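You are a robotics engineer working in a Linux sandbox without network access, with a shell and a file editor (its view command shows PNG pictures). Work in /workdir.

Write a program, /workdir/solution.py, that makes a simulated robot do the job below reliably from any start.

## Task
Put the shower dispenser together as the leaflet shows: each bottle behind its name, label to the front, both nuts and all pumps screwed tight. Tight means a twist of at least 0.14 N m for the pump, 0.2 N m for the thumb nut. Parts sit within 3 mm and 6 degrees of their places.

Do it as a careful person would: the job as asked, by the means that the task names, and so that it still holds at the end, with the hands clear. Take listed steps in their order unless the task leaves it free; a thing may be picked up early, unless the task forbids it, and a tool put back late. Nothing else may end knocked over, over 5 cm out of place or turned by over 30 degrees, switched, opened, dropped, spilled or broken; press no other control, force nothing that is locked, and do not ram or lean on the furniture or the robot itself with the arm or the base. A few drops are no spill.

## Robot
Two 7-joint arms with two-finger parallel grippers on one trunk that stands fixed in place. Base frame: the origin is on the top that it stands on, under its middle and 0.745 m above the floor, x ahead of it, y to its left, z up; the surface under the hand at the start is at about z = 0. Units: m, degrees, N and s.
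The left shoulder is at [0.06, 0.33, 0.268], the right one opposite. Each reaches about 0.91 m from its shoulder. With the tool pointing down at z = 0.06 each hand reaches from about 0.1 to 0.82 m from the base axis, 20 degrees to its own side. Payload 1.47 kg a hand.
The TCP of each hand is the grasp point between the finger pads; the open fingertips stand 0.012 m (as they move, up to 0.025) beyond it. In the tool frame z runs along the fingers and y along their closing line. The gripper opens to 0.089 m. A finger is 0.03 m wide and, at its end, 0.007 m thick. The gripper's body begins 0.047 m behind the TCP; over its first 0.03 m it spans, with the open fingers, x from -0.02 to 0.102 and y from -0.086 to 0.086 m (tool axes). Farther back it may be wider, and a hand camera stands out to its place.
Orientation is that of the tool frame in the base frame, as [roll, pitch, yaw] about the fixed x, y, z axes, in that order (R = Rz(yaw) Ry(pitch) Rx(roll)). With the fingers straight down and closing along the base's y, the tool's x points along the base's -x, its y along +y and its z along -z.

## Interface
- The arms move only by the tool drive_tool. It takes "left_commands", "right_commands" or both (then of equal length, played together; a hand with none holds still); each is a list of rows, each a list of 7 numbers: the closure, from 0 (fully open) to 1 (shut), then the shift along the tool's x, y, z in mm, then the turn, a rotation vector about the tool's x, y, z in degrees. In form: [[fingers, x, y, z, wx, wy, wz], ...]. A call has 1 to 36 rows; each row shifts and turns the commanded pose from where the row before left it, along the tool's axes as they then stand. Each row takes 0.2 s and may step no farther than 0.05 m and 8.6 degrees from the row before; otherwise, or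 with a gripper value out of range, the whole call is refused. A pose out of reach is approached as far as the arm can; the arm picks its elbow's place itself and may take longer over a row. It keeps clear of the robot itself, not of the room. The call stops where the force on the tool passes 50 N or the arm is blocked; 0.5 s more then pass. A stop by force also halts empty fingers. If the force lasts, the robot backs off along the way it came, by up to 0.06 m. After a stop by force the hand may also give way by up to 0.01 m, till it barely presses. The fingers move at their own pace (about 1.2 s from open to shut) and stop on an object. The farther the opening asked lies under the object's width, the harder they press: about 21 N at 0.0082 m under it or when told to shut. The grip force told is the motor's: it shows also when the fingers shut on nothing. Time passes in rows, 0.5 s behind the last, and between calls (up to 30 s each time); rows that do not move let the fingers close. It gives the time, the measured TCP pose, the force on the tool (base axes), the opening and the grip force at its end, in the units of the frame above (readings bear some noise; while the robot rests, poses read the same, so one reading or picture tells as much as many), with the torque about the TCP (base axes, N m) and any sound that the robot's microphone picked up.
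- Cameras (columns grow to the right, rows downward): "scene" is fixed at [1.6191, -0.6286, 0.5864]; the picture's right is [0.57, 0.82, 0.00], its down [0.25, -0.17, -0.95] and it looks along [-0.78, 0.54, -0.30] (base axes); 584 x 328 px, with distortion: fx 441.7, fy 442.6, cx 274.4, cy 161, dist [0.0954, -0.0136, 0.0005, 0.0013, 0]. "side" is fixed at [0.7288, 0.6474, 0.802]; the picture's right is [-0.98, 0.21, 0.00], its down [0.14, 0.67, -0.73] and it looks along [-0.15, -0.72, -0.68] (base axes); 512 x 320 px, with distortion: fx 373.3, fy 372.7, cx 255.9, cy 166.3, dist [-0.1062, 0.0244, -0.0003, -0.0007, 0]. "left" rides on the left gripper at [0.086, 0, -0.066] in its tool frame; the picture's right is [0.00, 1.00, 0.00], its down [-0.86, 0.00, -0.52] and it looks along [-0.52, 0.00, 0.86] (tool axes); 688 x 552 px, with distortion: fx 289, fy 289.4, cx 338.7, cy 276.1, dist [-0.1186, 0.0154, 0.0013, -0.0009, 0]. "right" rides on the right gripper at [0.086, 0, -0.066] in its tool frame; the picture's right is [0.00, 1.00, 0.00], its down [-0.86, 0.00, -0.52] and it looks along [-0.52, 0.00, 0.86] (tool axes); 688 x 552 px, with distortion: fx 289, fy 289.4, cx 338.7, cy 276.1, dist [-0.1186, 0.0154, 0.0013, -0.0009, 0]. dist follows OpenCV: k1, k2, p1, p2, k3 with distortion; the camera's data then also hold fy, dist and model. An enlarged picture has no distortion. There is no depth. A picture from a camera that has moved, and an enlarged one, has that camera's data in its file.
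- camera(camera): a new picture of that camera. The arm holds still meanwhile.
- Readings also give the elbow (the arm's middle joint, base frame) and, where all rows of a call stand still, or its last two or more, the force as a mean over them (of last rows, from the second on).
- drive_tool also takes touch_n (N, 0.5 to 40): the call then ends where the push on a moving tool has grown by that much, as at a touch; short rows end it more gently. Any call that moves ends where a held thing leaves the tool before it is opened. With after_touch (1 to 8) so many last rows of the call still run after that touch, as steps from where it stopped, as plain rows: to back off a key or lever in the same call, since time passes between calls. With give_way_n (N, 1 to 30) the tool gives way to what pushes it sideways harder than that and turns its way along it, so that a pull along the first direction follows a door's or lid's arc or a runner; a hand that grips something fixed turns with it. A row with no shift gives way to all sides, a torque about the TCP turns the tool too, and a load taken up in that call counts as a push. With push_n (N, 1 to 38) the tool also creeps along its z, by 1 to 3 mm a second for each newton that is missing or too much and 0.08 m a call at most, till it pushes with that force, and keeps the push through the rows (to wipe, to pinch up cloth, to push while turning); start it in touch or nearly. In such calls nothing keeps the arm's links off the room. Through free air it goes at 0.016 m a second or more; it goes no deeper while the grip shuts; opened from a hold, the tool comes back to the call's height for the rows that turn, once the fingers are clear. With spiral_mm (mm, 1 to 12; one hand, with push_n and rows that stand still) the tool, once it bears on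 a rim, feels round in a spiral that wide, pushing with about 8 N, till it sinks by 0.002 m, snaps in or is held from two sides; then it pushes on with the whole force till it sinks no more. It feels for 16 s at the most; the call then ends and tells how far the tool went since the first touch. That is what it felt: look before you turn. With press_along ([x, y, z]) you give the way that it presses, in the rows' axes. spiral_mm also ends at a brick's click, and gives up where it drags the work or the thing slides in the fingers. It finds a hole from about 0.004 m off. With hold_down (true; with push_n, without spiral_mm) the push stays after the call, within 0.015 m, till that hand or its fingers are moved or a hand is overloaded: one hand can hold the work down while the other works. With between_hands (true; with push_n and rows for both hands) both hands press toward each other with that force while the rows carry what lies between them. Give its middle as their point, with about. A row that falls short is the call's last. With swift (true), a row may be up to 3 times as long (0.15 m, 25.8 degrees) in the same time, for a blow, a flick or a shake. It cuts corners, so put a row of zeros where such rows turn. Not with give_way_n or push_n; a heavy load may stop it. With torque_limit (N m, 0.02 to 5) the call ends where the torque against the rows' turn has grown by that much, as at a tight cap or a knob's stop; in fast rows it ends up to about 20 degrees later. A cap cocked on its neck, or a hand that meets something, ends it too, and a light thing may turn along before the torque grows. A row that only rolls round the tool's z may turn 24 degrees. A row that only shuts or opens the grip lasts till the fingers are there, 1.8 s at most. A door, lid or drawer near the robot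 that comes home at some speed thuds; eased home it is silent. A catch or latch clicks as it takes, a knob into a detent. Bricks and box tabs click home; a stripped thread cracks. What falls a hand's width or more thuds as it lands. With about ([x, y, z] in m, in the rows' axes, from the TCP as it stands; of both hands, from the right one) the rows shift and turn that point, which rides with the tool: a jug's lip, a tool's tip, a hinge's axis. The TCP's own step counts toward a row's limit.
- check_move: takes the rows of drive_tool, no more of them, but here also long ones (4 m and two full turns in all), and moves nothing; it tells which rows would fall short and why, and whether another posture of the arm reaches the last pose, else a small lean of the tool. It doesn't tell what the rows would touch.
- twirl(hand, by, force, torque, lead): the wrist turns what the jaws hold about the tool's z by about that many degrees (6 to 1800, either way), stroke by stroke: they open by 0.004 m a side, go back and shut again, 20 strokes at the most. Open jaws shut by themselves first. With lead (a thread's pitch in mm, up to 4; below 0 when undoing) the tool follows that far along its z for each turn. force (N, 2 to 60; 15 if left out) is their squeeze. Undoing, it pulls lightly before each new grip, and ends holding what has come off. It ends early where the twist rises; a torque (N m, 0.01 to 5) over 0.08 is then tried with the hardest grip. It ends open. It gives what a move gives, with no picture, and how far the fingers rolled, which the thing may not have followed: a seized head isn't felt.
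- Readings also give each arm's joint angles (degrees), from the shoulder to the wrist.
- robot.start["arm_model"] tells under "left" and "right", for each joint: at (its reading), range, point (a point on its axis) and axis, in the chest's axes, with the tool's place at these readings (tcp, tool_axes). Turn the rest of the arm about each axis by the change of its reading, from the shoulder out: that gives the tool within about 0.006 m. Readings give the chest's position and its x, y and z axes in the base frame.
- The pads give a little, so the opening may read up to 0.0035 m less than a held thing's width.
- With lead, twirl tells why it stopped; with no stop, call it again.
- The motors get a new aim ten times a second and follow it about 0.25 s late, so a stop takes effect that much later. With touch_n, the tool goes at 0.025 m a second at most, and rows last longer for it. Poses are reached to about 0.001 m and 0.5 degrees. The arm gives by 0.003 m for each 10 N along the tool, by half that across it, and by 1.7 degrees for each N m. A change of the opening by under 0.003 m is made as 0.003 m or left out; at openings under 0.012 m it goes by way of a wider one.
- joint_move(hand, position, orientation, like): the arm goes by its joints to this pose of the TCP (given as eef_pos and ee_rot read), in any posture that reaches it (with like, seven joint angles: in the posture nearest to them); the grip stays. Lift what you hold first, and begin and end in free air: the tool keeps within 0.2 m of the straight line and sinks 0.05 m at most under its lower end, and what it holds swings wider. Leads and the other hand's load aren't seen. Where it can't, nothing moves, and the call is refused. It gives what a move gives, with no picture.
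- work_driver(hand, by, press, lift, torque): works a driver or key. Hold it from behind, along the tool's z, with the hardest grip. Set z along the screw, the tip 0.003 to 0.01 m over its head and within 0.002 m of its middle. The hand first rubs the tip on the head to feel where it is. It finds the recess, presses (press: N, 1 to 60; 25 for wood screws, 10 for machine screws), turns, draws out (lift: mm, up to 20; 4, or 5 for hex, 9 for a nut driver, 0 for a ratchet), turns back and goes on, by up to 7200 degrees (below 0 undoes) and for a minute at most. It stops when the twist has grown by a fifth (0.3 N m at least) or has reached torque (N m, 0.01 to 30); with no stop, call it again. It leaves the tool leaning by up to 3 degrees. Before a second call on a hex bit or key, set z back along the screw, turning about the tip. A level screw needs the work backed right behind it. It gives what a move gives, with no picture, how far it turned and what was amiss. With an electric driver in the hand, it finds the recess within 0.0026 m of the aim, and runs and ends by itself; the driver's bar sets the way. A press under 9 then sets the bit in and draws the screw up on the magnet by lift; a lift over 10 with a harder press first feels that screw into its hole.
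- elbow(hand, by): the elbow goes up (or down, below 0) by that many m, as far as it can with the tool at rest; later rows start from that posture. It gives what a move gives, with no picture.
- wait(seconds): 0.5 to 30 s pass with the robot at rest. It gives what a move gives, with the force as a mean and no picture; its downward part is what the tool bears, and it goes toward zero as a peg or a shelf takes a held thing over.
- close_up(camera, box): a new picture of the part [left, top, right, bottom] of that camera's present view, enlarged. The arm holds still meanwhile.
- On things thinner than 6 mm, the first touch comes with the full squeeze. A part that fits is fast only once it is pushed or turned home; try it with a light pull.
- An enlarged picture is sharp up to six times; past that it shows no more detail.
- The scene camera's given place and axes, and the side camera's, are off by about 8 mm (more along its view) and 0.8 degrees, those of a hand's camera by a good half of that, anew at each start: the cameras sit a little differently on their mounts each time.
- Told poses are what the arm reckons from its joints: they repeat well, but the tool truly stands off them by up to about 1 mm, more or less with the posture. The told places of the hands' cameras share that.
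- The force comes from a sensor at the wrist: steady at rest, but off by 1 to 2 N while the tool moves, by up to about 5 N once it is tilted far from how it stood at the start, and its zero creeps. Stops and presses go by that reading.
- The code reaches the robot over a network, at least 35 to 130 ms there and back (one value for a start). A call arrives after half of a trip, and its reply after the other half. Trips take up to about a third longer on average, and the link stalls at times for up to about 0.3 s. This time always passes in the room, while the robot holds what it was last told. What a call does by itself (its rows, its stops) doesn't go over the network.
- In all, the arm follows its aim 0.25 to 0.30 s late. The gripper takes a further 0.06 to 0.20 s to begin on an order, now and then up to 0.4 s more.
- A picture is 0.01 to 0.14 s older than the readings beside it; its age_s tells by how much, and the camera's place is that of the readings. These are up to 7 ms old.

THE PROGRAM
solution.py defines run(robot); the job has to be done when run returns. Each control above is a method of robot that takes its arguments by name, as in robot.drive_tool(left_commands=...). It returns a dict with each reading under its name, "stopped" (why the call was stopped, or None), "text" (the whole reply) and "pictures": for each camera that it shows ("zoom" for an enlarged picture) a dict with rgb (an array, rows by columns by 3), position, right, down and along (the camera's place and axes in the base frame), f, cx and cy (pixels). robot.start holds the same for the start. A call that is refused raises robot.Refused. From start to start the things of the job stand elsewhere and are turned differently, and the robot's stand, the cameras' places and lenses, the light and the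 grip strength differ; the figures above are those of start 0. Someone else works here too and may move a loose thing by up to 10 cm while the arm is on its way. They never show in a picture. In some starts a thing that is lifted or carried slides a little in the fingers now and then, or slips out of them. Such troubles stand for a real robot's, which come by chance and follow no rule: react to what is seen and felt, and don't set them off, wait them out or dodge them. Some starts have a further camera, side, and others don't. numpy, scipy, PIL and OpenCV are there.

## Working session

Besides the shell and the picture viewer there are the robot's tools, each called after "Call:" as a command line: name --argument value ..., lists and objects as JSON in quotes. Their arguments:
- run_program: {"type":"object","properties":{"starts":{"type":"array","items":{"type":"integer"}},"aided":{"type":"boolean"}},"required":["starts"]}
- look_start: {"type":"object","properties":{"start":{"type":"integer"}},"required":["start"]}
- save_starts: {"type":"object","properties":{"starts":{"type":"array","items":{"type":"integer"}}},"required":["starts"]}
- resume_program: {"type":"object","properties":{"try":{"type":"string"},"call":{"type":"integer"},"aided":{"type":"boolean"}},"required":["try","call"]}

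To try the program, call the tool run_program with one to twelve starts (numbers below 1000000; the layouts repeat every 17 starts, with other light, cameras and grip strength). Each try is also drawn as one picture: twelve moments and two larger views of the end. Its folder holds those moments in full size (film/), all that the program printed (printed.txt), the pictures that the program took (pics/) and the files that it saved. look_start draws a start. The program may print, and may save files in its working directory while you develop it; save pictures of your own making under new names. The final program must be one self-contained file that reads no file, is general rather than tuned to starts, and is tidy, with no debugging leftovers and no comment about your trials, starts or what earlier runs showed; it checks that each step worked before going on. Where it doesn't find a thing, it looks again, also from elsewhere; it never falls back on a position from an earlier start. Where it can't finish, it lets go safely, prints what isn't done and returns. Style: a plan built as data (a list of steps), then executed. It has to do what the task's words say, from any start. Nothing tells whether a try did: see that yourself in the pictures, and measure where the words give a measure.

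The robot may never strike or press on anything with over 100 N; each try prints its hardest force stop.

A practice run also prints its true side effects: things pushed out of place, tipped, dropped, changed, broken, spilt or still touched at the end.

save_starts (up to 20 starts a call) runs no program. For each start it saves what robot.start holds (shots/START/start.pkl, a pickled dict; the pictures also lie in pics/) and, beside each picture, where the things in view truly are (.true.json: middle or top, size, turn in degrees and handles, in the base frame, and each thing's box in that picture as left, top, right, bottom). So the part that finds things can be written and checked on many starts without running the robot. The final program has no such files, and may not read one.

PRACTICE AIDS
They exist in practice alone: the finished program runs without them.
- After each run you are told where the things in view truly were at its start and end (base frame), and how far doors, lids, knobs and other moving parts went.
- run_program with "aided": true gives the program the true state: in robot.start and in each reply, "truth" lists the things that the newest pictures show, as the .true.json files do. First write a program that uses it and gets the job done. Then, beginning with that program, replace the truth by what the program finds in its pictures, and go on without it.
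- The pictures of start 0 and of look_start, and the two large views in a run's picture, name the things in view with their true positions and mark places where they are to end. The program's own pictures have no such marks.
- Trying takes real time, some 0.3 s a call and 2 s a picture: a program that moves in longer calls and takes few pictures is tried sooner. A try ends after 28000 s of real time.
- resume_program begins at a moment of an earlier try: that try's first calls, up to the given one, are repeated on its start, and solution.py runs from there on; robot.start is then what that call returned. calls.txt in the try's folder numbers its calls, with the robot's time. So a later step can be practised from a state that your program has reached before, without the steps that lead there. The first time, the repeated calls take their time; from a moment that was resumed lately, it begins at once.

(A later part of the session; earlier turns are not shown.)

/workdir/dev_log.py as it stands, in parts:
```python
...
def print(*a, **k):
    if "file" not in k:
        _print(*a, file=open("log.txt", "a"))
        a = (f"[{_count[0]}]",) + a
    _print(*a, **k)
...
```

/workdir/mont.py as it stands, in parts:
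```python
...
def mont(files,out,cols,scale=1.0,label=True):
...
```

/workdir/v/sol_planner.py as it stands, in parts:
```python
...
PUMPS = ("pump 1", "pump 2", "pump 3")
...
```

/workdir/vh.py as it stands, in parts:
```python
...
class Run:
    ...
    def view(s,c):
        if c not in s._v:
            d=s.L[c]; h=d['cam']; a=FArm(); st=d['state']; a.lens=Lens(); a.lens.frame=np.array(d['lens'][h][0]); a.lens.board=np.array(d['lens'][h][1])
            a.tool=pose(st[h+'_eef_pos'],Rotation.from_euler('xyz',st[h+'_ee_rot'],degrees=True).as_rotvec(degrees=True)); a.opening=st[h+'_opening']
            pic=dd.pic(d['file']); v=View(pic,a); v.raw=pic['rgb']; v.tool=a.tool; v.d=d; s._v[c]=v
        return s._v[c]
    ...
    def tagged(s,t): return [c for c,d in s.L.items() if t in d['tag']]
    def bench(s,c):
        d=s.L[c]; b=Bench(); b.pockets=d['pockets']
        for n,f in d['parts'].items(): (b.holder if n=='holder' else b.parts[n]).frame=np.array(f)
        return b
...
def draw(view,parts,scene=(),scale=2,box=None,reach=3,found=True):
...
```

Call:
run_program --starts '[15,33,34,35,36,37,40,46]' --aided true

```text
start 15: the program ran to its end; ended at 780 s after 392 calls; force stops 0; side effects: none; picture: runs/027_start15/film.png
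truly, at the start (base frame, m): shampoo bottle middle [0.671, -0.161, 0.075], turned 141.0 degrees; shower gel bottle middle [0.566, -0.184, 0.075], turned 127.0 degrees; hand soap bottle middle [0.775, -0.138, 0.075], turned 139.0 degrees; locking bar middle [0.555, 0.089, 0.024], turned 135.0 degrees; pump middle [0.345, 0.27, 0.091], turned -135.0 degrees; pump middle [0.292, 0.217, 0.091], turned -135.0 degrees; pump middle [0.239, 0.164, 0.091], turned -135.0 degrees; thumb nut middle [0.429, 0.225, 0.017], turned 180.0 degrees; thumb nut middle [0.361, 0.163, 0.017], turned 135.0 degrees; beige work board middle [0.488, 0.021, 0.061], turned 135.0 degrees; dispenser holder middle [0.456, -0.011, 0.077], turned 135.0 degrees; shower dispenser leaflet middle [0.271, -0.186, 0.076], turned 135.0 degrees
truly, at the end (base frame, m): shampoo bottle middle [0.505, -0.06, 0.087], turned 135.0 degrees; shower gel bottle middle [0.454, -0.011, 0.087], turned 135.0 degrees; hand soap bottle middle [0.403, 0.037, 0.087], turned 134.0 degrees; locking bar middle [0.454, -0.01, 0.129], turned 136.0 degrees; pump middle [0.408, 0.042, 0.11], turned 135.0 degrees; pump middle [0.459, -0.007, 0.11], turned 132.0 degrees; pump middle [0.51, -0.055, 0.11], turned 133.0 degrees; thumb nut middle [0.542, -0.096, 0.14], turned 127.0 degrees; thumb nut middle [0.366, 0.073, 0.14], turned 133.0 degrees; shower dispenser leaflet middle [0.271, -0.186, 0.076], turned 135.0 degrees
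[392] The dispenser is put together.
[392] real time 1495 cpu 23 turned [2232, 2248, 718, 719, 716]

start 33: the program ran to its end; ended at 774 s after 390 calls; force stops 0; side effects: none; picture: runs/027_start33/film.png
truly, at the start (base frame, m): shampoo bottle middle [0.56, -0.338, 0.075], turned 96.0 degrees; shower gel bottle middle [0.47, -0.28, 0.075], turned 82.0 degrees; hand soap bottle middle [0.647, -0.358, 0.075], turned 171.0 degrees; locking bar middle [0.655, -0.08, 0.024], turned 90.0 degrees; pump middle [0.635, 0.197, 0.091], turned -180.0 degrees; pump middle [0.56, 0.197, 0.091], turned -180.0 degrees; pump middle [0.485, 0.197, 0.091], turned -180.0 degrees; thumb nut middle [0.642, 0.092, 0.017], turned -142.0 degrees; thumb nut middle [0.572, 0.091, 0.017], turned 90.0 degrees; shower dispenser leaflet middle [0.229, -0.043, 0.133], turned 86.0 degrees; dispenser holder middle [0.515, -0.08, 0.077], turned 90.0 degrees; beige work board middle [0.56, -0.08, 0.061], turned 90.0 degrees
truly, at the end (base frame, m): shampoo bottle middle [0.515, -0.15, 0.087], turned 88.0 degrees; shower gel bottle middle [0.516, -0.08, 0.087], turned 88.0 degrees; hand soap bottle middle [0.516, -0.01, 0.087], turned 88.0 degrees; locking bar middle [0.515, -0.081, 0.129], turned 90.0 degrees; pump middle [0.523, -0.01, 0.11], turned 88.0 degrees; pump middle [0.523, -0.08, 0.11], turned 88.0 degrees; pump middle [0.523, -0.15, 0.11], turned 87.0 degrees; thumb nut middle [0.516, 0.042, 0.14], turned -155.0 degrees; thumb nut middle [0.515, -0.202, 0.14], turned 90.0 degrees
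[390] The dispenser is put together.
[390] real time 1460 cpu 22 turned [2258, 2239, 717, 718, 717]

start 34: the program ran to its end; ended at 742 s after 381 calls; force stops 0; side effects: none; picture: runs/027_start34/film.png
truly, at the start (base frame, m): shampoo bottle middle [0.56, -0.288, 0.075], turned 96.0 degrees; shower gel bottle middle [0.47, -0.23, 0.075], turned 82.0 degrees; hand soap bottle middle [0.642, -0.324, 0.075], turned 167.0 degrees; locking bar middle [0.655, -0.03, 0.024], turned 90.0 degrees; pump middle [0.635, 0.247, 0.091], turned -180.0 degrees; pump middle [0.56, 0.247, 0.091], turned -180.0 degrees; pump middle [0.485, 0.247, 0.091], turned -180.0 degrees; thumb nut middle [0.65, 0.16, 0.017], turned 90.0 degrees; thumb nut middle [0.57, 0.16, 0.017], turned 90.0 degrees; shower dispenser leaflet middle [0.235, 0.001, 0.133], turned 105.0 degrees; dispenser holder middle [0.515, -0.03, 0.077], turned 90.0 degrees; beige work board middle [0.56, -0.03, 0.061], turned 90.0 degrees
truly, at the end (base frame, m): shampoo bottle middle [0.515, -0.1, 0.087], turned 88.0 degrees; shower gel bottle middle [0.515, -0.03, 0.087], turned 88.0 degrees; hand soap bottle middle [0.515, 0.04, 0.087], turned 88.0 degrees; locking bar middle [0.514, -0.03, 0.129], turned 90.0 degrees; pump middle [0.522, 0.04, 0.11], turned 89.0 degrees; pump middle [0.522, -0.03, 0.11], turned 87.0 degrees; pump middle [0.522, -0.101, 0.11], turned 86.0 degrees; thumb nut middle [0.515, -0.152, 0.14], turned 45.0 degrees; thumb nut middle [0.515, 0.092, 0.14], turned 102.0 degrees
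[381] The dispenser is put together.
[381] real time 1405 cpu 22 turned [2239, 2235, 717, 717, 718]

start 35: the program ran to its end; ended at 783 s after 389 calls; force stops 0; side effects: none; picture: runs/027_start35/film.png
truly, at the start (base frame, m): shampoo bottle middle [0.56, -0.188, 0.075], turned 96.0 degrees; shower gel bottle middle [0.47, -0.13, 0.075], turned 82.0 degrees; hand soap bottle middle [0.65, -0.246, 0.075], turned 94.0 degrees; locking bar middle [0.655, 0.07, 0.024], turned 90.0 degrees; pump middle [0.635, 0.347, 0.091], turned -180.0 degrees; pump middle [0.56, 0.347, 0.091], turned -180.0 degrees; pump middle [0.485, 0.347, 0.091], turned -180.0 degrees; thumb nut middle [0.631, 0.269, 0.017], turned -164.0 degrees; thumb nut middle [0.553, 0.275, 0.017], turned -91.0 degrees; shower dispenser leaflet middle [0.271, 0.178, 0.133], turned 98.0 degrees; dispenser holder middle [0.515, 0.07, 0.077], turned 90.0 degrees; beige work board middle [0.56, 0.07, 0.061], turned 90.0 degrees
truly, at the end (base frame, m): shampoo bottle middle [0.515, 0.001, 0.087], turned 88.0 degrees; shower gel bottle middle [0.515, 0.071, 0.087], turned 88.0 degrees; hand soap bottle middle [0.515, 0.141, 0.087], turned 88.0 degrees; locking bar middle [0.516, 0.071, 0.129], turned 90.0 degrees; pump middle [0.523, 0.14, 0.11], turned 86.0 degrees; pump middle [0.523, 0.07, 0.11], turned 84.0 degrees; pump middle [0.523, 0.0, 0.11], turned 84.0 degrees; thumb nut middle [0.515, -0.051, 0.14], turned -165.0 degrees; thumb nut middle [0.515, 0.193, 0.14], turned -56.0 degrees; shower dispenser leaflet middle [0.271, 0.178, 0.133], turned 98.0 degrees
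[389] The dispenser is put together.
[389] real time 1564 cpu 22 turned [2253, 2263, 718, 718, 718]

start 36: the program ran to its end; ended at 840 s after 432 calls; force stops 0; side effects: none; picture: runs/027_start36/film.png
truly, at the start (base frame, m): shampoo bottle middle [0.576, -0.176, 0.075], turned 31.0 degrees; shower gel bottle middle [0.47, -0.13, 0.075], turned 82.0 degrees; hand soap bottle middle [0.666, -0.239, 0.075], turned -76.0 degrees; locking bar middle [0.655, 0.07, 0.024], turned 90.0 degrees; pump middle [0.635, 0.347, 0.091], turned -180.0 degrees; pump middle [0.56, 0.347, 0.091], turned -180.0 degrees; pump middle [0.485, 0.347, 0.091], turned -180.0 degrees; thumb nut middle [0.65, 0.26, 0.017], turned 90.0 degrees; thumb nut middle [0.578, 0.267, 0.017], turned 37.0 degrees; shower dispenser leaflet middle [0.233, 0.099, 0.133], turned 89.0 degrees; dispenser holder middle [0.515, 0.07, 0.077], turned 90.0 degrees; beige work board middle [0.56, 0.07, 0.061], turned 90.0 degrees
truly, at the end (base frame, m): shampoo bottle middle [0.515, 0.0, 0.087], turned 88.0 degrees; shower gel bottle middle [0.515, 0.07, 0.087], turned 88.0 degrees; hand soap bottle middle [0.515, 0.14, 0.087], turned 88.0 degrees; locking bar middle [0.515, 0.07, 0.129], turned 90.0 degrees; pump middle [0.522, 0.14, 0.11], turned 89.0 degrees; pump middle [0.522, 0.07, 0.11], turned 86.0 degrees; pump middle [0.522, 0.0, 0.11], turned 88.0 degrees; thumb nut middle [0.515, -0.052, 0.14], turned 78.0 degrees; thumb nut middle [0.515, 0.192, 0.14], turned 91.0 degrees; shower dispenser leaflet middle [0.233, 0.099, 0.133], turned 89.0 degrees
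[119] screw thumb nut 1 tight: thumb nut 1 is not seen on its thread
[350] set pump 3 on its thread: the fingers met something on the way to the pump 3
[432] The dispenser is put together.
[432] real time 1569 cpu 27 turned [2244, 2256, 718, 718, 718]

start 37: the program ran to its end; ended at 791 s after 395 calls; force stops 0; side effects: none; picture: runs/027_start37/film.png
truly, at the start (base frame, m): shampoo bottle middle [0.56, -0.288, 0.075], turned 96.0 degrees; shower gel bottle middle [0.483, -0.245, 0.075], turned -31.0 degrees; hand soap bottle middle [0.637, -0.327, 0.075], turned -9.0 degrees; locking bar middle [0.655, -0.03, 0.024], turned 90.0 degrees; pump middle [0.635, 0.247, 0.091], turned -180.0 degrees; pump middle [0.56, 0.247, 0.091], turned -180.0 degrees; pump middle [0.485, 0.247, 0.091], turned -180.0 degrees; thumb nut middle [0.618, 0.149, 0.017], turned -155.0 degrees; thumb nut middle [0.57, 0.16, 0.017], turned 90.0 degrees; shower dispenser leaflet middle [0.22, -0.015, 0.133], turned 84.0 degrees; dispenser holder middle [0.515, -0.03, 0.077], turned 90.0 degrees; beige work board middle [0.56, -0.03, 0.061], turned 90.0 degrees
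truly, at the end (base frame, m): shampoo bottle middle [0.516, -0.1, 0.087], turned 88.0 degrees; shower gel bottle middle [0.516, -0.03, 0.087], turned 88.0 degrees; hand soap bottle middle [0.516, 0.04, 0.087], turned 88.0 degrees; locking bar middle [0.516, -0.03, 0.129], turned 90.0 degrees; pump middle [0.523, 0.04, 0.11], turned 89.0 degrees; pump middle [0.523, -0.03, 0.11], turned 87.0 degrees; pump middle [0.523, -0.1, 0.11], turned 88.0 degrees; thumb nut middle [0.516, -0.152, 0.14], turned 113.0 degrees; thumb nut middle [0.516, 0.092, 0.14], turned 85.0 degrees
[395] The dispenser is put together.
[395] real time 1470 cpu 21 turned [2242, 2252, 717, 718, 716]

start 40: the program ran to its end; ended at 852 s after 431 calls; force stops 0; side effects: none; picture: runs/027_start40/film.png
truly, at the start (base frame, m): shampoo bottle middle [0.263, -0.175, 0.075], turned 51.0 degrees; shower gel bottle middle [0.221, -0.064, 0.075], turned 56.0 degrees; hand soap bottle middle [0.286, -0.28, 0.075], turned 49.0 degrees; locking bar middle [0.513, -0.06, 0.024], turned 45.0 degrees; pump middle [0.695, 0.15, 0.091], turned 135.0 degrees; pump middle [0.642, 0.203, 0.091], turned 135.0 degrees; pump middle [0.588, 0.256, 0.091], turned 135.0 degrees; thumb nut middle [0.644, 0.093, 0.017], turned 11.0 degrees; thumb nut middle [0.587, 0.134, 0.017], turned 45.0 degrees; shower dispenser leaflet middle [0.269, 0.297, 0.133], turned 67.0 degrees
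truly, at the end (base frame, m): shampoo bottle middle [0.364, -0.01, 0.087], turned 43.0 degrees; shower gel bottle middle [0.413, 0.039, 0.087], turned 43.0 degrees; hand soap bottle middle [0.463, 0.089, 0.087], turned 43.0 degrees; locking bar middle [0.413, 0.041, 0.129], turned 45.0 degrees; pump middle [0.468, 0.083, 0.11], turned 43.0 degrees; pump middle [0.418, 0.033, 0.11], turned 39.0 degrees; pump middle [0.369, -0.016, 0.11], turned 41.0 degrees; thumb nut middle [0.5, 0.125, 0.14], turned 107.0 degrees; thumb nut middle [0.327, -0.047, 0.14], turned 54.0 degrees; shower dispenser leaflet middle [0.269, 0.297, 0.133], turned 67.0 degrees
[117] set thumb nut 1 on its thread: the left hand did not arrive (stopped in row 4 (left hand): the held thing left the tool; the commanded pose is now the measured one)
[431] The dispenser is put together.
[431] real time 1614 cpu 25 turned [2309, 2236, 717, 718, 717]

start 46: the program ran to its end; ended at 801 s after 402 calls; force stops 0; side effects: none; picture: runs/027_start46/film.png
truly, at the start (base frame, m): shampoo bottle middle [0.281, -0.181, 0.075], turned 78.0 degrees; shower gel bottle middle [0.243, -0.052, 0.075], turned 43.0 degrees; hand soap bottle middle [0.286, -0.28, 0.075], turned 49.0 degrees; locking bar middle [0.513, -0.06, 0.024], turned 45.0 degrees; pump middle [0.695, 0.15, 0.091], turned 135.0 degrees; pump middle [0.642, 0.203, 0.091], turned 135.0 degrees; pump middle [0.588, 0.256, 0.091], turned 135.0 degrees; thumb nut middle [0.643, 0.078, 0.017], turned 45.0 degrees; thumb nut middle [0.587, 0.134, 0.017], turned 45.0 degrees; shower dispenser leaflet middle [0.305, 0.327, 0.133], turned 42.0 degrees; dispenser holder middle [0.414, 0.039, 0.077], turned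 45.0 degrees; beige work board middle [0.445, 0.007, 0.061], turned 45.0 degrees
truly, at the end (base frame, m): shampoo bottle middle [0.364, -0.011, 0.087], turned 43.0 degrees; shower gel bottle middle [0.414, 0.039, 0.087], turned 43.0 degrees; hand soap bottle middle [0.463, 0.088, 0.087], turned 43.0 degrees; locking bar middle [0.413, 0.039, 0.129], turned 45.0 degrees; pump middle [0.468, 0.083, 0.11], turned 42.0 degrees; pump middle [0.419, 0.033, 0.11], turned 42.0 degrees; pump middle [0.369, -0.016, 0.11], turned 40.0 degrees; thumb nut middle [0.5, 0.125, 0.14], turned 93.0 degrees; thumb nut middle [0.328, -0.047, 0.14], turned 78.0 degrees; shower dispenser leaflet middle [0.305, 0.327, 0.133], turned 42.0 degrees
[402] The dispenser is put together.
[402] real time 1524 cpu 22 turned [2236, 2251, 718, 717, 717]
```

```bash
cd /workdir; cat lg.sh; ./lg.sh runs/027_start36 106 135 230 | cut -c1-230; echo ......; ./lg.sh runs/027_start36 343 366 230| cut -c1-230
```

```text
#!/bin/bash
# lg.sh rundir from to
awk -v a=$2 -v b=$3 '{ if ($1 ~ /^[0-9]+$/) n=$1; if (n>=a && n<=b) print }' runs/$1/log.txt | sed 's/; the commanded pose[^|]*//; s/the force on the tool changed by as much as was asked/TOUCH/; s/ hand)/)/' | cut -c1-${4:-330}
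......awk: fatal: cannot open file `runs/runs/027_start36/log.txt' for reading: No such file or directory
awk: fatal: cannot open file `runs/runs/027_start36/log.txt' for reading: No such file or directory
```

```bash
cd /workdir && cat v/mc1.txt; ps aux | grep t14 | head -3
```

```text
0 NOPICK (-2, 'r', [45, 270, 57]) start21 pump 1 [-55.2 202.3] axis [-9.5  2.9 -1. ] -> 96  1
1 pick ['l'] places 120 best [2.7 2.7 2.7] start22 thumb nut 2 [ 36.5 161.7] axis [  0. -10.  -0.] -> 90  18
4 NOPICK (-9, 'l', [45, 270, 56]) start28 pump 2 [ 89.9 213.3] axis [ 9.9 -0.2 -1. ] -> 96  1
8 NOPICK (0, 'l', [0, 0, 120]) _start3 pump 2 [-44.6 212.6] axis [-9.4  3.3 -1. ] -> 96  1
9 pick ['l'] places 9 best [2.9 3.  3. ] _start8 thumb nut 1 [ 25.6 157.4] axis [ -0.  -0. -10.] -> 180  8
13 NOPICK (1, 'r', [0, 0, 120]) start27 pump 1 [-31.3 191. ] axis [ 8.1  5.7 -1. ] -> 96  2
15 NOPICK (0, 'l', [0, 0, 120]) start29 pump 3 [  1.4 206.1] axis [ 3.6  9.3 -1. ] -> 96  1
20 pick ['l'] places 91 best [2.6 2.7 2.7] start21 pump 1 [ 42.  197.2] axis [-7.7  6.3 -1. ] -> 96  10
30 pick ['l'] places 10 best [2.8 2.9 3. ] start21 thumb nut 2 [ 65.9 217. ] axis [ -0.  -0. -10.] -> 180  6
31 NOPICK (-1, 'l', [45, 271, 56]) start22 pump 2 [-53.2 334.1] axis [ 5.  -8.6 -1. ] -> 96  1
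33 pick ['l'] places 91 best [3.9 4.  4.1] start27 pump 3 [204.4 222.3] axis [-9.6 -2.6 -1. ] -> 96  18
37 NOPICK (-19, 'l', [45, 271, 56]) _start0 pump 1 [ 16.8 315.8] axis [-9.8 -1.9 -1. ] -> 96  1
39 NOPICK (-7, 'r', [0, 122, 137]) _start8 pump 1 [-84.1 198.2] axis [ 3.  -9.5 -1. ] -> 96  2
43 NOPICK (-9, 'l', [45, 270, 57]) start27 pump 1 [-15.9 317. ] axis [ 9.7  2.2 -1. ] -> 96  1
49 pick ['l'] places 91 best [3.9 4.5 4.5] _start8 pump 2 [ 21.9 476.3] axis [-4.  -9.1 -1. ] -> 96 moved 30
51 NOPICK (-20, 'l', [45, 271, 56]) start22 pump 1 [-96.6 243.9] axis [ 1.5  9.8 -1. ] -> 96  1
55 NOPICK (-2, 'r', [45, 270, 56]) start29 pump 2 [ 69.1 184.3] axis [-8.7 -4.8 -1. ] -> 96  1
58 NOPICK (1, 'r', [0, 0, 120]) _start3 thumb nut 2 [  7.2 196. ] axis [ -0.  -0. -10.] -> 180  4
59 pick ['l'] places 92 best [3.2 6.3 6.3] _start8 pump 3 [137.8 200.4] axis [-9.7  2.1 -1. ] -> 96  19
[(('nut', -1), 4), (('nut', 0), 6), (('nut', 1), 1), (('nut', 2), 4), (('nut', 3), 5), (('nut', 4), 2), (('pum', -1), 15), (('pum', 1), 4), (('pum', 2), 17), (('pum', 3), 2)]
5 NOPICK (-1, 'r', [-312, 0, 100]) start29 shower gel bottle [ -47. -160.] axis [-4.  -9.2  0. ] -> 90  2
[(('bot', -1), 1), (('bot', 1), 7), (('bot', 2), 22)]
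agent     6376  0.0  0.0   4320  2664 ?        S    01:06   0:00 grep t14
```

```bash
cd /workdir && ./lg.sh 027_start36 106 135 200 ; echo ......; ./lg.sh 027_start36 343 362 200
```

```text
106 186 l drive 4  [0.6578, 0.2551, 0.0724] [-179.9, 9.9, -40.2] F [0.1, 0.0, -0.1] M [0.01, 0.03, 0.01] op 0.0417 0.1 j [12, -5, -2, -30] 
107 189 l drive 8 {'touch_n': 5.0} [0.6523, 0.2586, 0.0381] [-179.9, 9.9, -40.2] F [0.1, -0.2, 0.0] M [0.04, 0.03, 0.01] op 0.0417 0.0 j [12, -5, -2, -30] 
108 190 l drive 1  [0.6523, 0.2587, 0.0382] [-179.8, 9.9, -40.2] F [0.2, -0.2, 0.0] M [0.03, 0.03, 0.01] op 0.026 28.1 j [12, -5, -2, -30] 
109 192 l drive 4  [0.6527, 0.259, 0.0688] [-179.9, 9.9, -40.2] F [0.2, 0.0, -0.5] M [0.0, 0.03, 0.0] op 0.026 27.9 j [12, -5, -2, -30] 
110 196 l drive 21  [0.5183, -0.0532, 0.1973] [-179.9, 9.9, -40.2] F [0.1, -0.1, -0.5] M [0.02, 0.02, 0.01] op 0.026 28.1 j [38, 2, -2, 0] 
111 camera left look_at_load<seat
  # in_fingers thumb nut 1 None {'thumb nut 1': 0.12} [-0.0, -0.7, 0.7, -0.1, 0.0, -0.0]
  # follow_holder holder None {'holder': 0.97} [-0.1, 0.7, -0.0, -0.0, -0.0, 0.0]
112 198 l drive 4  [0.5178, -0.0524, 0.1793] [-179.9, 9.9, -40.2] F [0.2, 0.0, -0.5] M [0.01, 0.04, 0.01] op 0.026 27.8 j [38, 2, -2, 0] 
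113 200 l drive 7 {'touch_n': 3.0} [0.518, -0.0524, 0.1714] [-179.9, 9.9, -40.2] F [0.4, -0.2, -0.7] M [0.0, 0.05, 0.01] op 0.026 28.0 j [38, 2, -2, 1] stopped in row 5 (left): TOUCH
114 217 l drive 3 {'push_n': 4.0, 'spiral_mm': 3.0, 'press_along': [0.17, 0.0, 0.99]} [0.5168, -0.0521, 0.1666] [-179.8, 9.7, -39.2] F [1.2, -0.5, 0.7] M [0.0, 0.01, 0.01] op 0.0252 27.8 j [38, 3, -2,
115 218 l drive 1  [0.5168, -0.0521, 0.1666] [-179.8, 9.7, -39.2] F [0.2, -0.1, -0.2] M [0.01, 0.03, 0.0] op 0.0364 0.0 j [38, 3, -2, 2] 
116 220 l drive 4  [0.5242, -0.0584, 0.2259] [-179.8, 9.7, -39.2] F [0.0, 0.0, -0.1] M [0.01, 0.01, 0.0] op 0.0364 0.1 j [38, 3, -2, 2] 
117 camera left check<fit_part
  # follow_holder holder None {'holder': 0.96} [-0.4, -0.2, -0.0, -0.0, 0.0, -0.0]
  # recheck thumb nut 1 0.89 {'thumb nut 1': 0.89} [-0.3, -0.8, -0.3, -0.0, -0.0, 0.0]
  # STEP screw thumb nut 1 tight
118 223 l drive 11 {'swift': 1.0} [0.5149, -0.0519, 0.2202] [180.0, -0.2, 95.2] F [0.0, 0.1, -0.1] M [-0.01, 0.01, 0.01] op 0.0364 0.3 j [53, -16, 7, 131] 
119 camera left screw<go
  # recheck thumb nut 1 0.39 {'thumb nut 1': 0.39} [1.3, -0.1, 0.0, -0.0, 0.0, 0.0]
screw thumb nut 1 tight: thumb nut 1 is not seen on its thread
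120 224 l drive 5  [0.5152, -0.0516, 0.2799] [180.0, -0.2, 95.2] F [-0.1, 0.1, -0.1] M [-0.02, -0.01, 0.0] op 0.0364 0.0 j [52, -16, 7, 131] 
  # STEP screw thumb nut 1 tight
121 226 l drive 3 {'swift': 1.0} [0.5149, -0.0517, 0.3199] [180.0, -0.2, 95.2] F [-0.1, 0.1, 0.0] M [-0.02, -0.02, 0.0] op 0.0364 0.1 j [51, -16, 7, 131] 
122 229 l joint 0  [0.2794, 0.2998, 0.4206] [-179.9, 0.0, -7.9] F [0.0, 0.0, 0.1] M [0.0, 0.01, 0.01] op 0.0364 0.1 j [8, 0, 0, 0] 
123 231 r drive 2 {'swift': 1.0} [0.2997, -0.4202, 0.3999] [-179.9, 0.0, -20.6] F [-0.1, 0.0, -0.2] M [-0.02, -0.02, -0.01] op 0.0888 0.1 j [-20, 0, 0, 0] 
124 234 r joint 0  [0.4995, -0.1192, 0.3194] [-179.9, -0.1, -109.5] F [0.0, 0.2, -0.2] M [-0.03, 0.0, -0.01] op 0.0888 0.1 j [20, 6, 0, 135] 
125 camera right look_around<search
126 237 r drive 9 {'swift': 1.0} [0.5841, -0.0685, 0.3206] [179.9, 0.2, -18.6] F [0.1, -0.1, -0.1] M [0.0, 0.02, -0.01] op 0.0888 0.1 j [21, 8, -3, 47] 
127 camera right look_around<search
128 240 r drive 9 {'swift': 1.0} [0.5325, 0.0157, 0.3208] [179.8, 0.0, 81.1] F [0.1, -0.4, 0.2] M [0.06, 0.01, -0.01] op 0.0888 0.0 j [19, 24, -10, -39] 
129 camera right look_around<search
130 242 r drive 9 {'swift': 1.0} [0.448, -0.0356, 0.3205] [179.9, 0.1, 172.5] F [0.2, -0.1, -0.2] M [0.01, 0.02, -0.01] op 0.0888 0.1 j [5, 33, -1, -135] 
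131 camera right look_around<search
  # find thumb nut 1 True {'thumb nut 1': 0.92} ('at', [-0.1, -123.2, 128.9, 0.0, 0.0, -0.4])
132 243 r drive 2 {'swift': 1.0} [0.4481, -0.0357, 0.3206] [179.9, 0.1, 172.4] F [0.2, -0.1, -0.1] M [0.02, 0.02, 0.0] op 0.0888 0.1 j [5, 32, -1, -135] 
133 245 r joint 0  [0.4178, -0.0286, 0.3198] [179.8, 0.2, 175.2] F [0.0, 0.0, 0.1] M [0.0, -0.01, -0.01] op 0.0888 0.0 j [39, 1, 0, -135] 
134 camera right look_around<search
135 close_up right look_around<search
......
343 692 l drive 4  [0.516, 0.0706, 0.2272] [180.0, 0.1, 11.9] F [0.4, -0.2, -0.3] M [0.02, 0.06, 0.0] op 0.044 0.1 j [-1, 34, -8, 47] 
344 camera left check<screw
  # follow_holder holder None {'holder': 0.96} [0.0, 0.0, -0.0, 0.0, 0.0, -0.0]
  # recheck pump 2 0.83 {'pump 2': 0.83} [0.2, 0.5, 0.4, -0.0, -0.0, 0.2]
  # turned 718
  # STEP set pump 3 on its thread
345 694 l drive 5 {'swift': 1.0} [0.516, 0.0705, 0.3202] [180.0, 0.1, 11.8] F [0.5, -0.1, -0.1] M [0.02, 0.07, 0.01] op 0.0479 0.0 j [0, 34, -6, 46] 
346 696 l joint 0  [0.6354, 0.3413, 0.3205] [179.7, 0.1, -14.7] F [0.4, -0.1, -0.2] M [0.02, 0.07, 0.01] op 0.0479 0.1 j [-2, 0, 0, -16] 
347 698 l drive 5  [0.6347, 0.3403, 0.2225] [-179.7, -0.1, -15.2] F [0.4, -0.1, 0.0] M [0.0, 0.07, 0.01] op 0.0479 0.1 j [-1, 1, 0, -16] 
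348 camera left take<fit_part
  # recheck pump 3 0.79 {'pump 3': 0.79} [0.4, 0.2, -0.0, 0.0, 0.0, 1.6]
349 699 l drive 2  [0.6353, 0.3411, 0.1835] [-179.6, -0.2, -13.6] F [0.5, 0.3, 0.9] M [0.02, 0.07, 0.01] op 0.0479 0.2 j [-1, 0, 0, -14] 
350 700 l drive 9 {'touch_n': 5.0} [0.6364, 0.3416, 0.1834] [-179.5, -0.2, -13.6] F [0.2, 0.4, 1.3] M [0.06, 0.1, 0.01] op 0.0479 0.1 j [-1, 0, -1, -14] stopped in row 3 (left): TOUCH
set pump 3 on its thread: the fingers met something on the way to the pump 3
351 702 l drive 5  [0.6358, 0.3406, 0.2433] [-179.8, 0.0, -13.7] F [0.4, 0.1, -0.3] M [-0.03, 0.07, 0.0] op 0.0479 0.1 j [-1, 0, 0, -14] 
  # STEP set pump 3 on its thread
352 705 l drive 11 {'swift': 1.0} [0.5869, 0.2905, 0.3197] [-179.9, -0.2, -139.3] F [0.2, 0.0, -0.1] M [0.01, 0.04, 0.0] op 0.0888 0.2 j [-9, 15, -2, -133] 
353 camera left look_around<search
354 707 l drive 9 {'swift': 1.0} [0.6855, 0.2916, 0.3198] [179.9, 0.1, -48.5] F [0.5, 0.0, 0.0] M [-0.01, 0.08, 0.0] op 0.0888 0.0 j [2, 4, -2, -44] 
355 camera left look_around<search
356 710 l drive 9 {'swift': 1.0} [0.6841, 0.3913, 0.3192] [179.8, 0.2, 50.5] F [0.5, -0.2, -0.1] M [0.02, 0.07, 0.0] op 0.0888 0.0 j [1, -12, 8, 42] 
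357 camera left look_around<search
358 712 l drive 9 {'swift': 1.0} [0.5849, 0.3897, 0.3194] [-179.9, 0.2, 141.3] F [0.5, 0.0, -0.1] M [0.0, 0.09, 0.0] op 0.0888 0.1 j [16, -25, 5, 131] 
359 camera left look_around<search
  # find pump 3 True {'pump 3': 0.15} ('at', [119.3, 270.4, 112.1, 0.0, -0.0, 89.9])
360 715 l drive 3 {'swift': 1.0} [0.585, 0.3896, 0.3194] [-179.9, 0.2, 141.2] F [0.5, 0.0, -0.1] M [0.0, 0.08, 0.0] op 0.0888 0.1 j [16, -25, 5, 131] 
361 716 l joint 0  [0.563, 0.4109, 0.3198] [180.0, 0.1, 144.0] F [0.7, -0.1, 0.0] M [0.01, 0.09, 0.0] op 0.0888 0.1 j [-8, -1, 0, 135] 
362 camera left look_around<search
```

```bash
cd /workdir && grep -n "find pump\|find thumb\|find lock" runs/027_start36/log.txt | head -20 | cut -c1-200; for s in 15 33 34 35 37 40 46; do grep "find pump" runs/027_start$s/log.txt | sed -n 4,6p | cut -c1-130; done; sed -n 40,80p vh.py; cat mont.py
```

```text
25:  # find pump 1 True {'pump 1': 0.86} ('at', [-30.1, 271.3, 111.8, 0.0, 0.0, -82.2])
26:  # find pump 2 True {'pump 2': 0.93} ('at', [45.1, 271.0, 112.1, 0.0, 0.0, -102.0])
27:  # find pump 3 True {'pump 3': 0.74} ('at', [120.2, 270.6, 112.4, 0.0, 0.0, -117.6])
37:  # find pump 1 True {'pump 1': 0.73} ('at', [44.7, 270.6, 112.9, 0.0, -0.0, 90.4])
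38:  # find pump 2 True {'pump 2': 0.65} ('at', [-30.5, 270.7, 113.1, 0.0, -0.0, 90.3])
39:  # find pump 3 True {'pump 3': 0.2} ('at', [119.8, 270.8, 113.1, 0.0, -0.0, -16.4])
57:  # find locking bar True {'locking bar': 0.62} ('at', [140.3, 0.2, 12.1, 0.0, -0.0, 0.0])
58:  # find thumb nut 1 True {'thumb nut 1': 0.92} ('at', [135.1, 190.5, 0.4, 0.0, -0.0, -10.0])
59:  # find thumb nut 2 True {'thumb nut 2': 0.91} ('at', [63.0, 197.7, 0.2, 0.0, -0.0, -5.7])
184:  # find thumb nut 1 True {'thumb nut 1': 0.92} ('at', [-0.1, -123.2, 128.9, 0.0, 0.0, -0.4])
199:  # find thumb nut 1 True {'thumb nut 1': 0.67} [-0.0, -0.1, 0.7, 0.0, 0.0, -1.3]
459:  # find pump 3 True {'pump 3': 0.15} ('at', [119.3, 270.4, 112.1, 0.0, -0.0, 89.9])
473:  # find pump 3 True {'pump 3': 0.83} [0.3, 0.2, 0.7, 0.0, -0.0, -0.1]
  # find pump 1 True {'pump 1': 0.91} ('at', [47.1, 269.3, 112.6, 0.0, -0.0, 90.7])
  # find pump 2 True {'pump 2': 0.68} ('at', [-28.6, 269.2, 112.4, 0.0, -0.0, 91.0])
  # find pump 3 True {'pump 3': 0.69} ('at', [122.7, 269.2, 113.2, 0.0, -0.0, 90.5])
  # find pump 1 True {'pump 1': 0.85} ('at', [-32.3, 270.6, 111.6, 0.0, -0.0, 89.8])
  # find pump 2 True {'pump 2': 0.2} ('at', [43.1, 270.5, 111.5, 0.0, -0.0, 89.5])
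  # find pump 3 True {'pump 3': 0.65} ('at', [118.4, 270.4, 111.6, 0.0, -0.0, 89.6])
  # find pump 1 True {'pump 1': 0.88} ('at', [46.1, 269.8, 112.3, 0.0, -0.0, 89.6])
  # find pump 2 True {'pump 2': 0.66} ('at', [-28.9, 269.9, 112.4, 0.0, -0.0, 89.9])
  # find pump 3 True {'pump 3': 0.68} ('at', [121.3, 269.8, 112.1, 0.0, -0.0, 89.8])
  # find pump 1 True {'pump 1': 0.7} ('at', [44.3, 269.9, 114.0, -0.0, 0.0, 90.9])
  # find pump 2 True {'pump 2': 0.67} ('at', [119.1, 269.8, 114.5, -0.0, 0.0, 89.8])
  # find pump 3 True {'pump 3': 0.69} ('at', [-30.7, 269.9, 114.6, 0.0, 0.0, 89.1])
  # find pump 1 True {'pump 1': 0.82} ('at', [44.9, 269.9, 111.6, 0.0, 0.0, 89.2])
  # find pump 2 True {'pump 2': 0.25} ('at', [-30.4, 270.0, 111.7, 0.0, 0.0, 90.1])
  # find pump 3 True {'pump 3': 0.37} ('at', [120.3, 269.6, 112.0, 0.0, 0.0, 89.1])
  # find pump 1 True {'pump 1': 0.72} ('at', [-27.9, 269.1, 112.5, 0.0, -0.0, 91.2])
  # find pump 2 True {'pump 2': 0.93} ('at', [122.6, 269.2, 112.3, 0.0, 0.0, 90.6])
  # find pump 3 True {'pump 3': 0.72} ('at', [47.4, 269.2, 112.5, 0.0, -0.0, 90.9])
  # find pump 1 True {'pump 1': 0.73} ('at', [-30.5, 269.9, 112.7, -0.0, 0.0, 90.9])
  # find pump 2 True {'pump 2': 0.7} ('at', [119.8, 269.8, 113.0, -0.0, 0.0, 90.0])
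  # find pump 3 True {'pump 3': 0.76} ('at', [44.7, 269.9, 112.9, -0.0, 0.0, 90.7])
        c=np.clip(np.mean(allp,0)*scale,box//2,np.array(im.shape[1::-1])-box//2).astype(int); im=im[c[1]-box//2:c[1]+box//2,c[0]-box//2:c[0]+box//2]
    return im
import sys,cv2,numpy as np
def mont(files,out,cols,scale=1.0,label=True):
    ims=[cv2.imread(f) if isinstance(f,str) else f for f in files]
    ims=[cv2.resize(i,None,fx=scale,fy=scale,interpolation=cv2.INTER_AREA if scale<1 else cv2.INTER_CUBIC) for i in ims]
    h=max(i.shape[0] for i in ims);w=max(i.shape[1] for i in ims)
    rows=(len(ims)+cols-1)//cols
    M=np.zeros((rows*h,cols*w,3),np.uint8)
    for k,i in enumerate(ims):
        i=i.copy()
        if label and isinstance(files[k],str): cv2.putText(i,files[k][-34:],(3,12),0,0.4,(0,255,255),1)
        M[k//cols*h:k//cols*h+i.shape[0],k%cols*w:k%cols*w+i.shape[1]]=i
    cv2.imwrite(out,M)
if __name__=='__main__':
    mont(sys.argv[4:],sys.argv[1],int(sys.argv[2]),float(sys.argv[3]))
```

```bash
cd /workdir && cat > t15.py <<'E'
from vh import *
from mont import mont
R=Run('027_start36')
cs=R.tagged('look_around<find_parts')[:4]; print(cs)
B=R.bench(R.tagged('take')[0])
ps=[B.parts[n] for n in PUMPS]
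ims=[draw(R.view(c),ps,scale=2,box=560,found=False) for c in cs]
p=B.parts['thumb nut 1']
for c in (111,119):
    b=R.bench(c); ims.append(draw(R.view(c),[b.parts['thumb nut 1']],scale=3,box=560))
mont(ims,'v/a.png',3,0.8)
E
python3 t15.py
```

```text
[24, 26, 28, 30]
```

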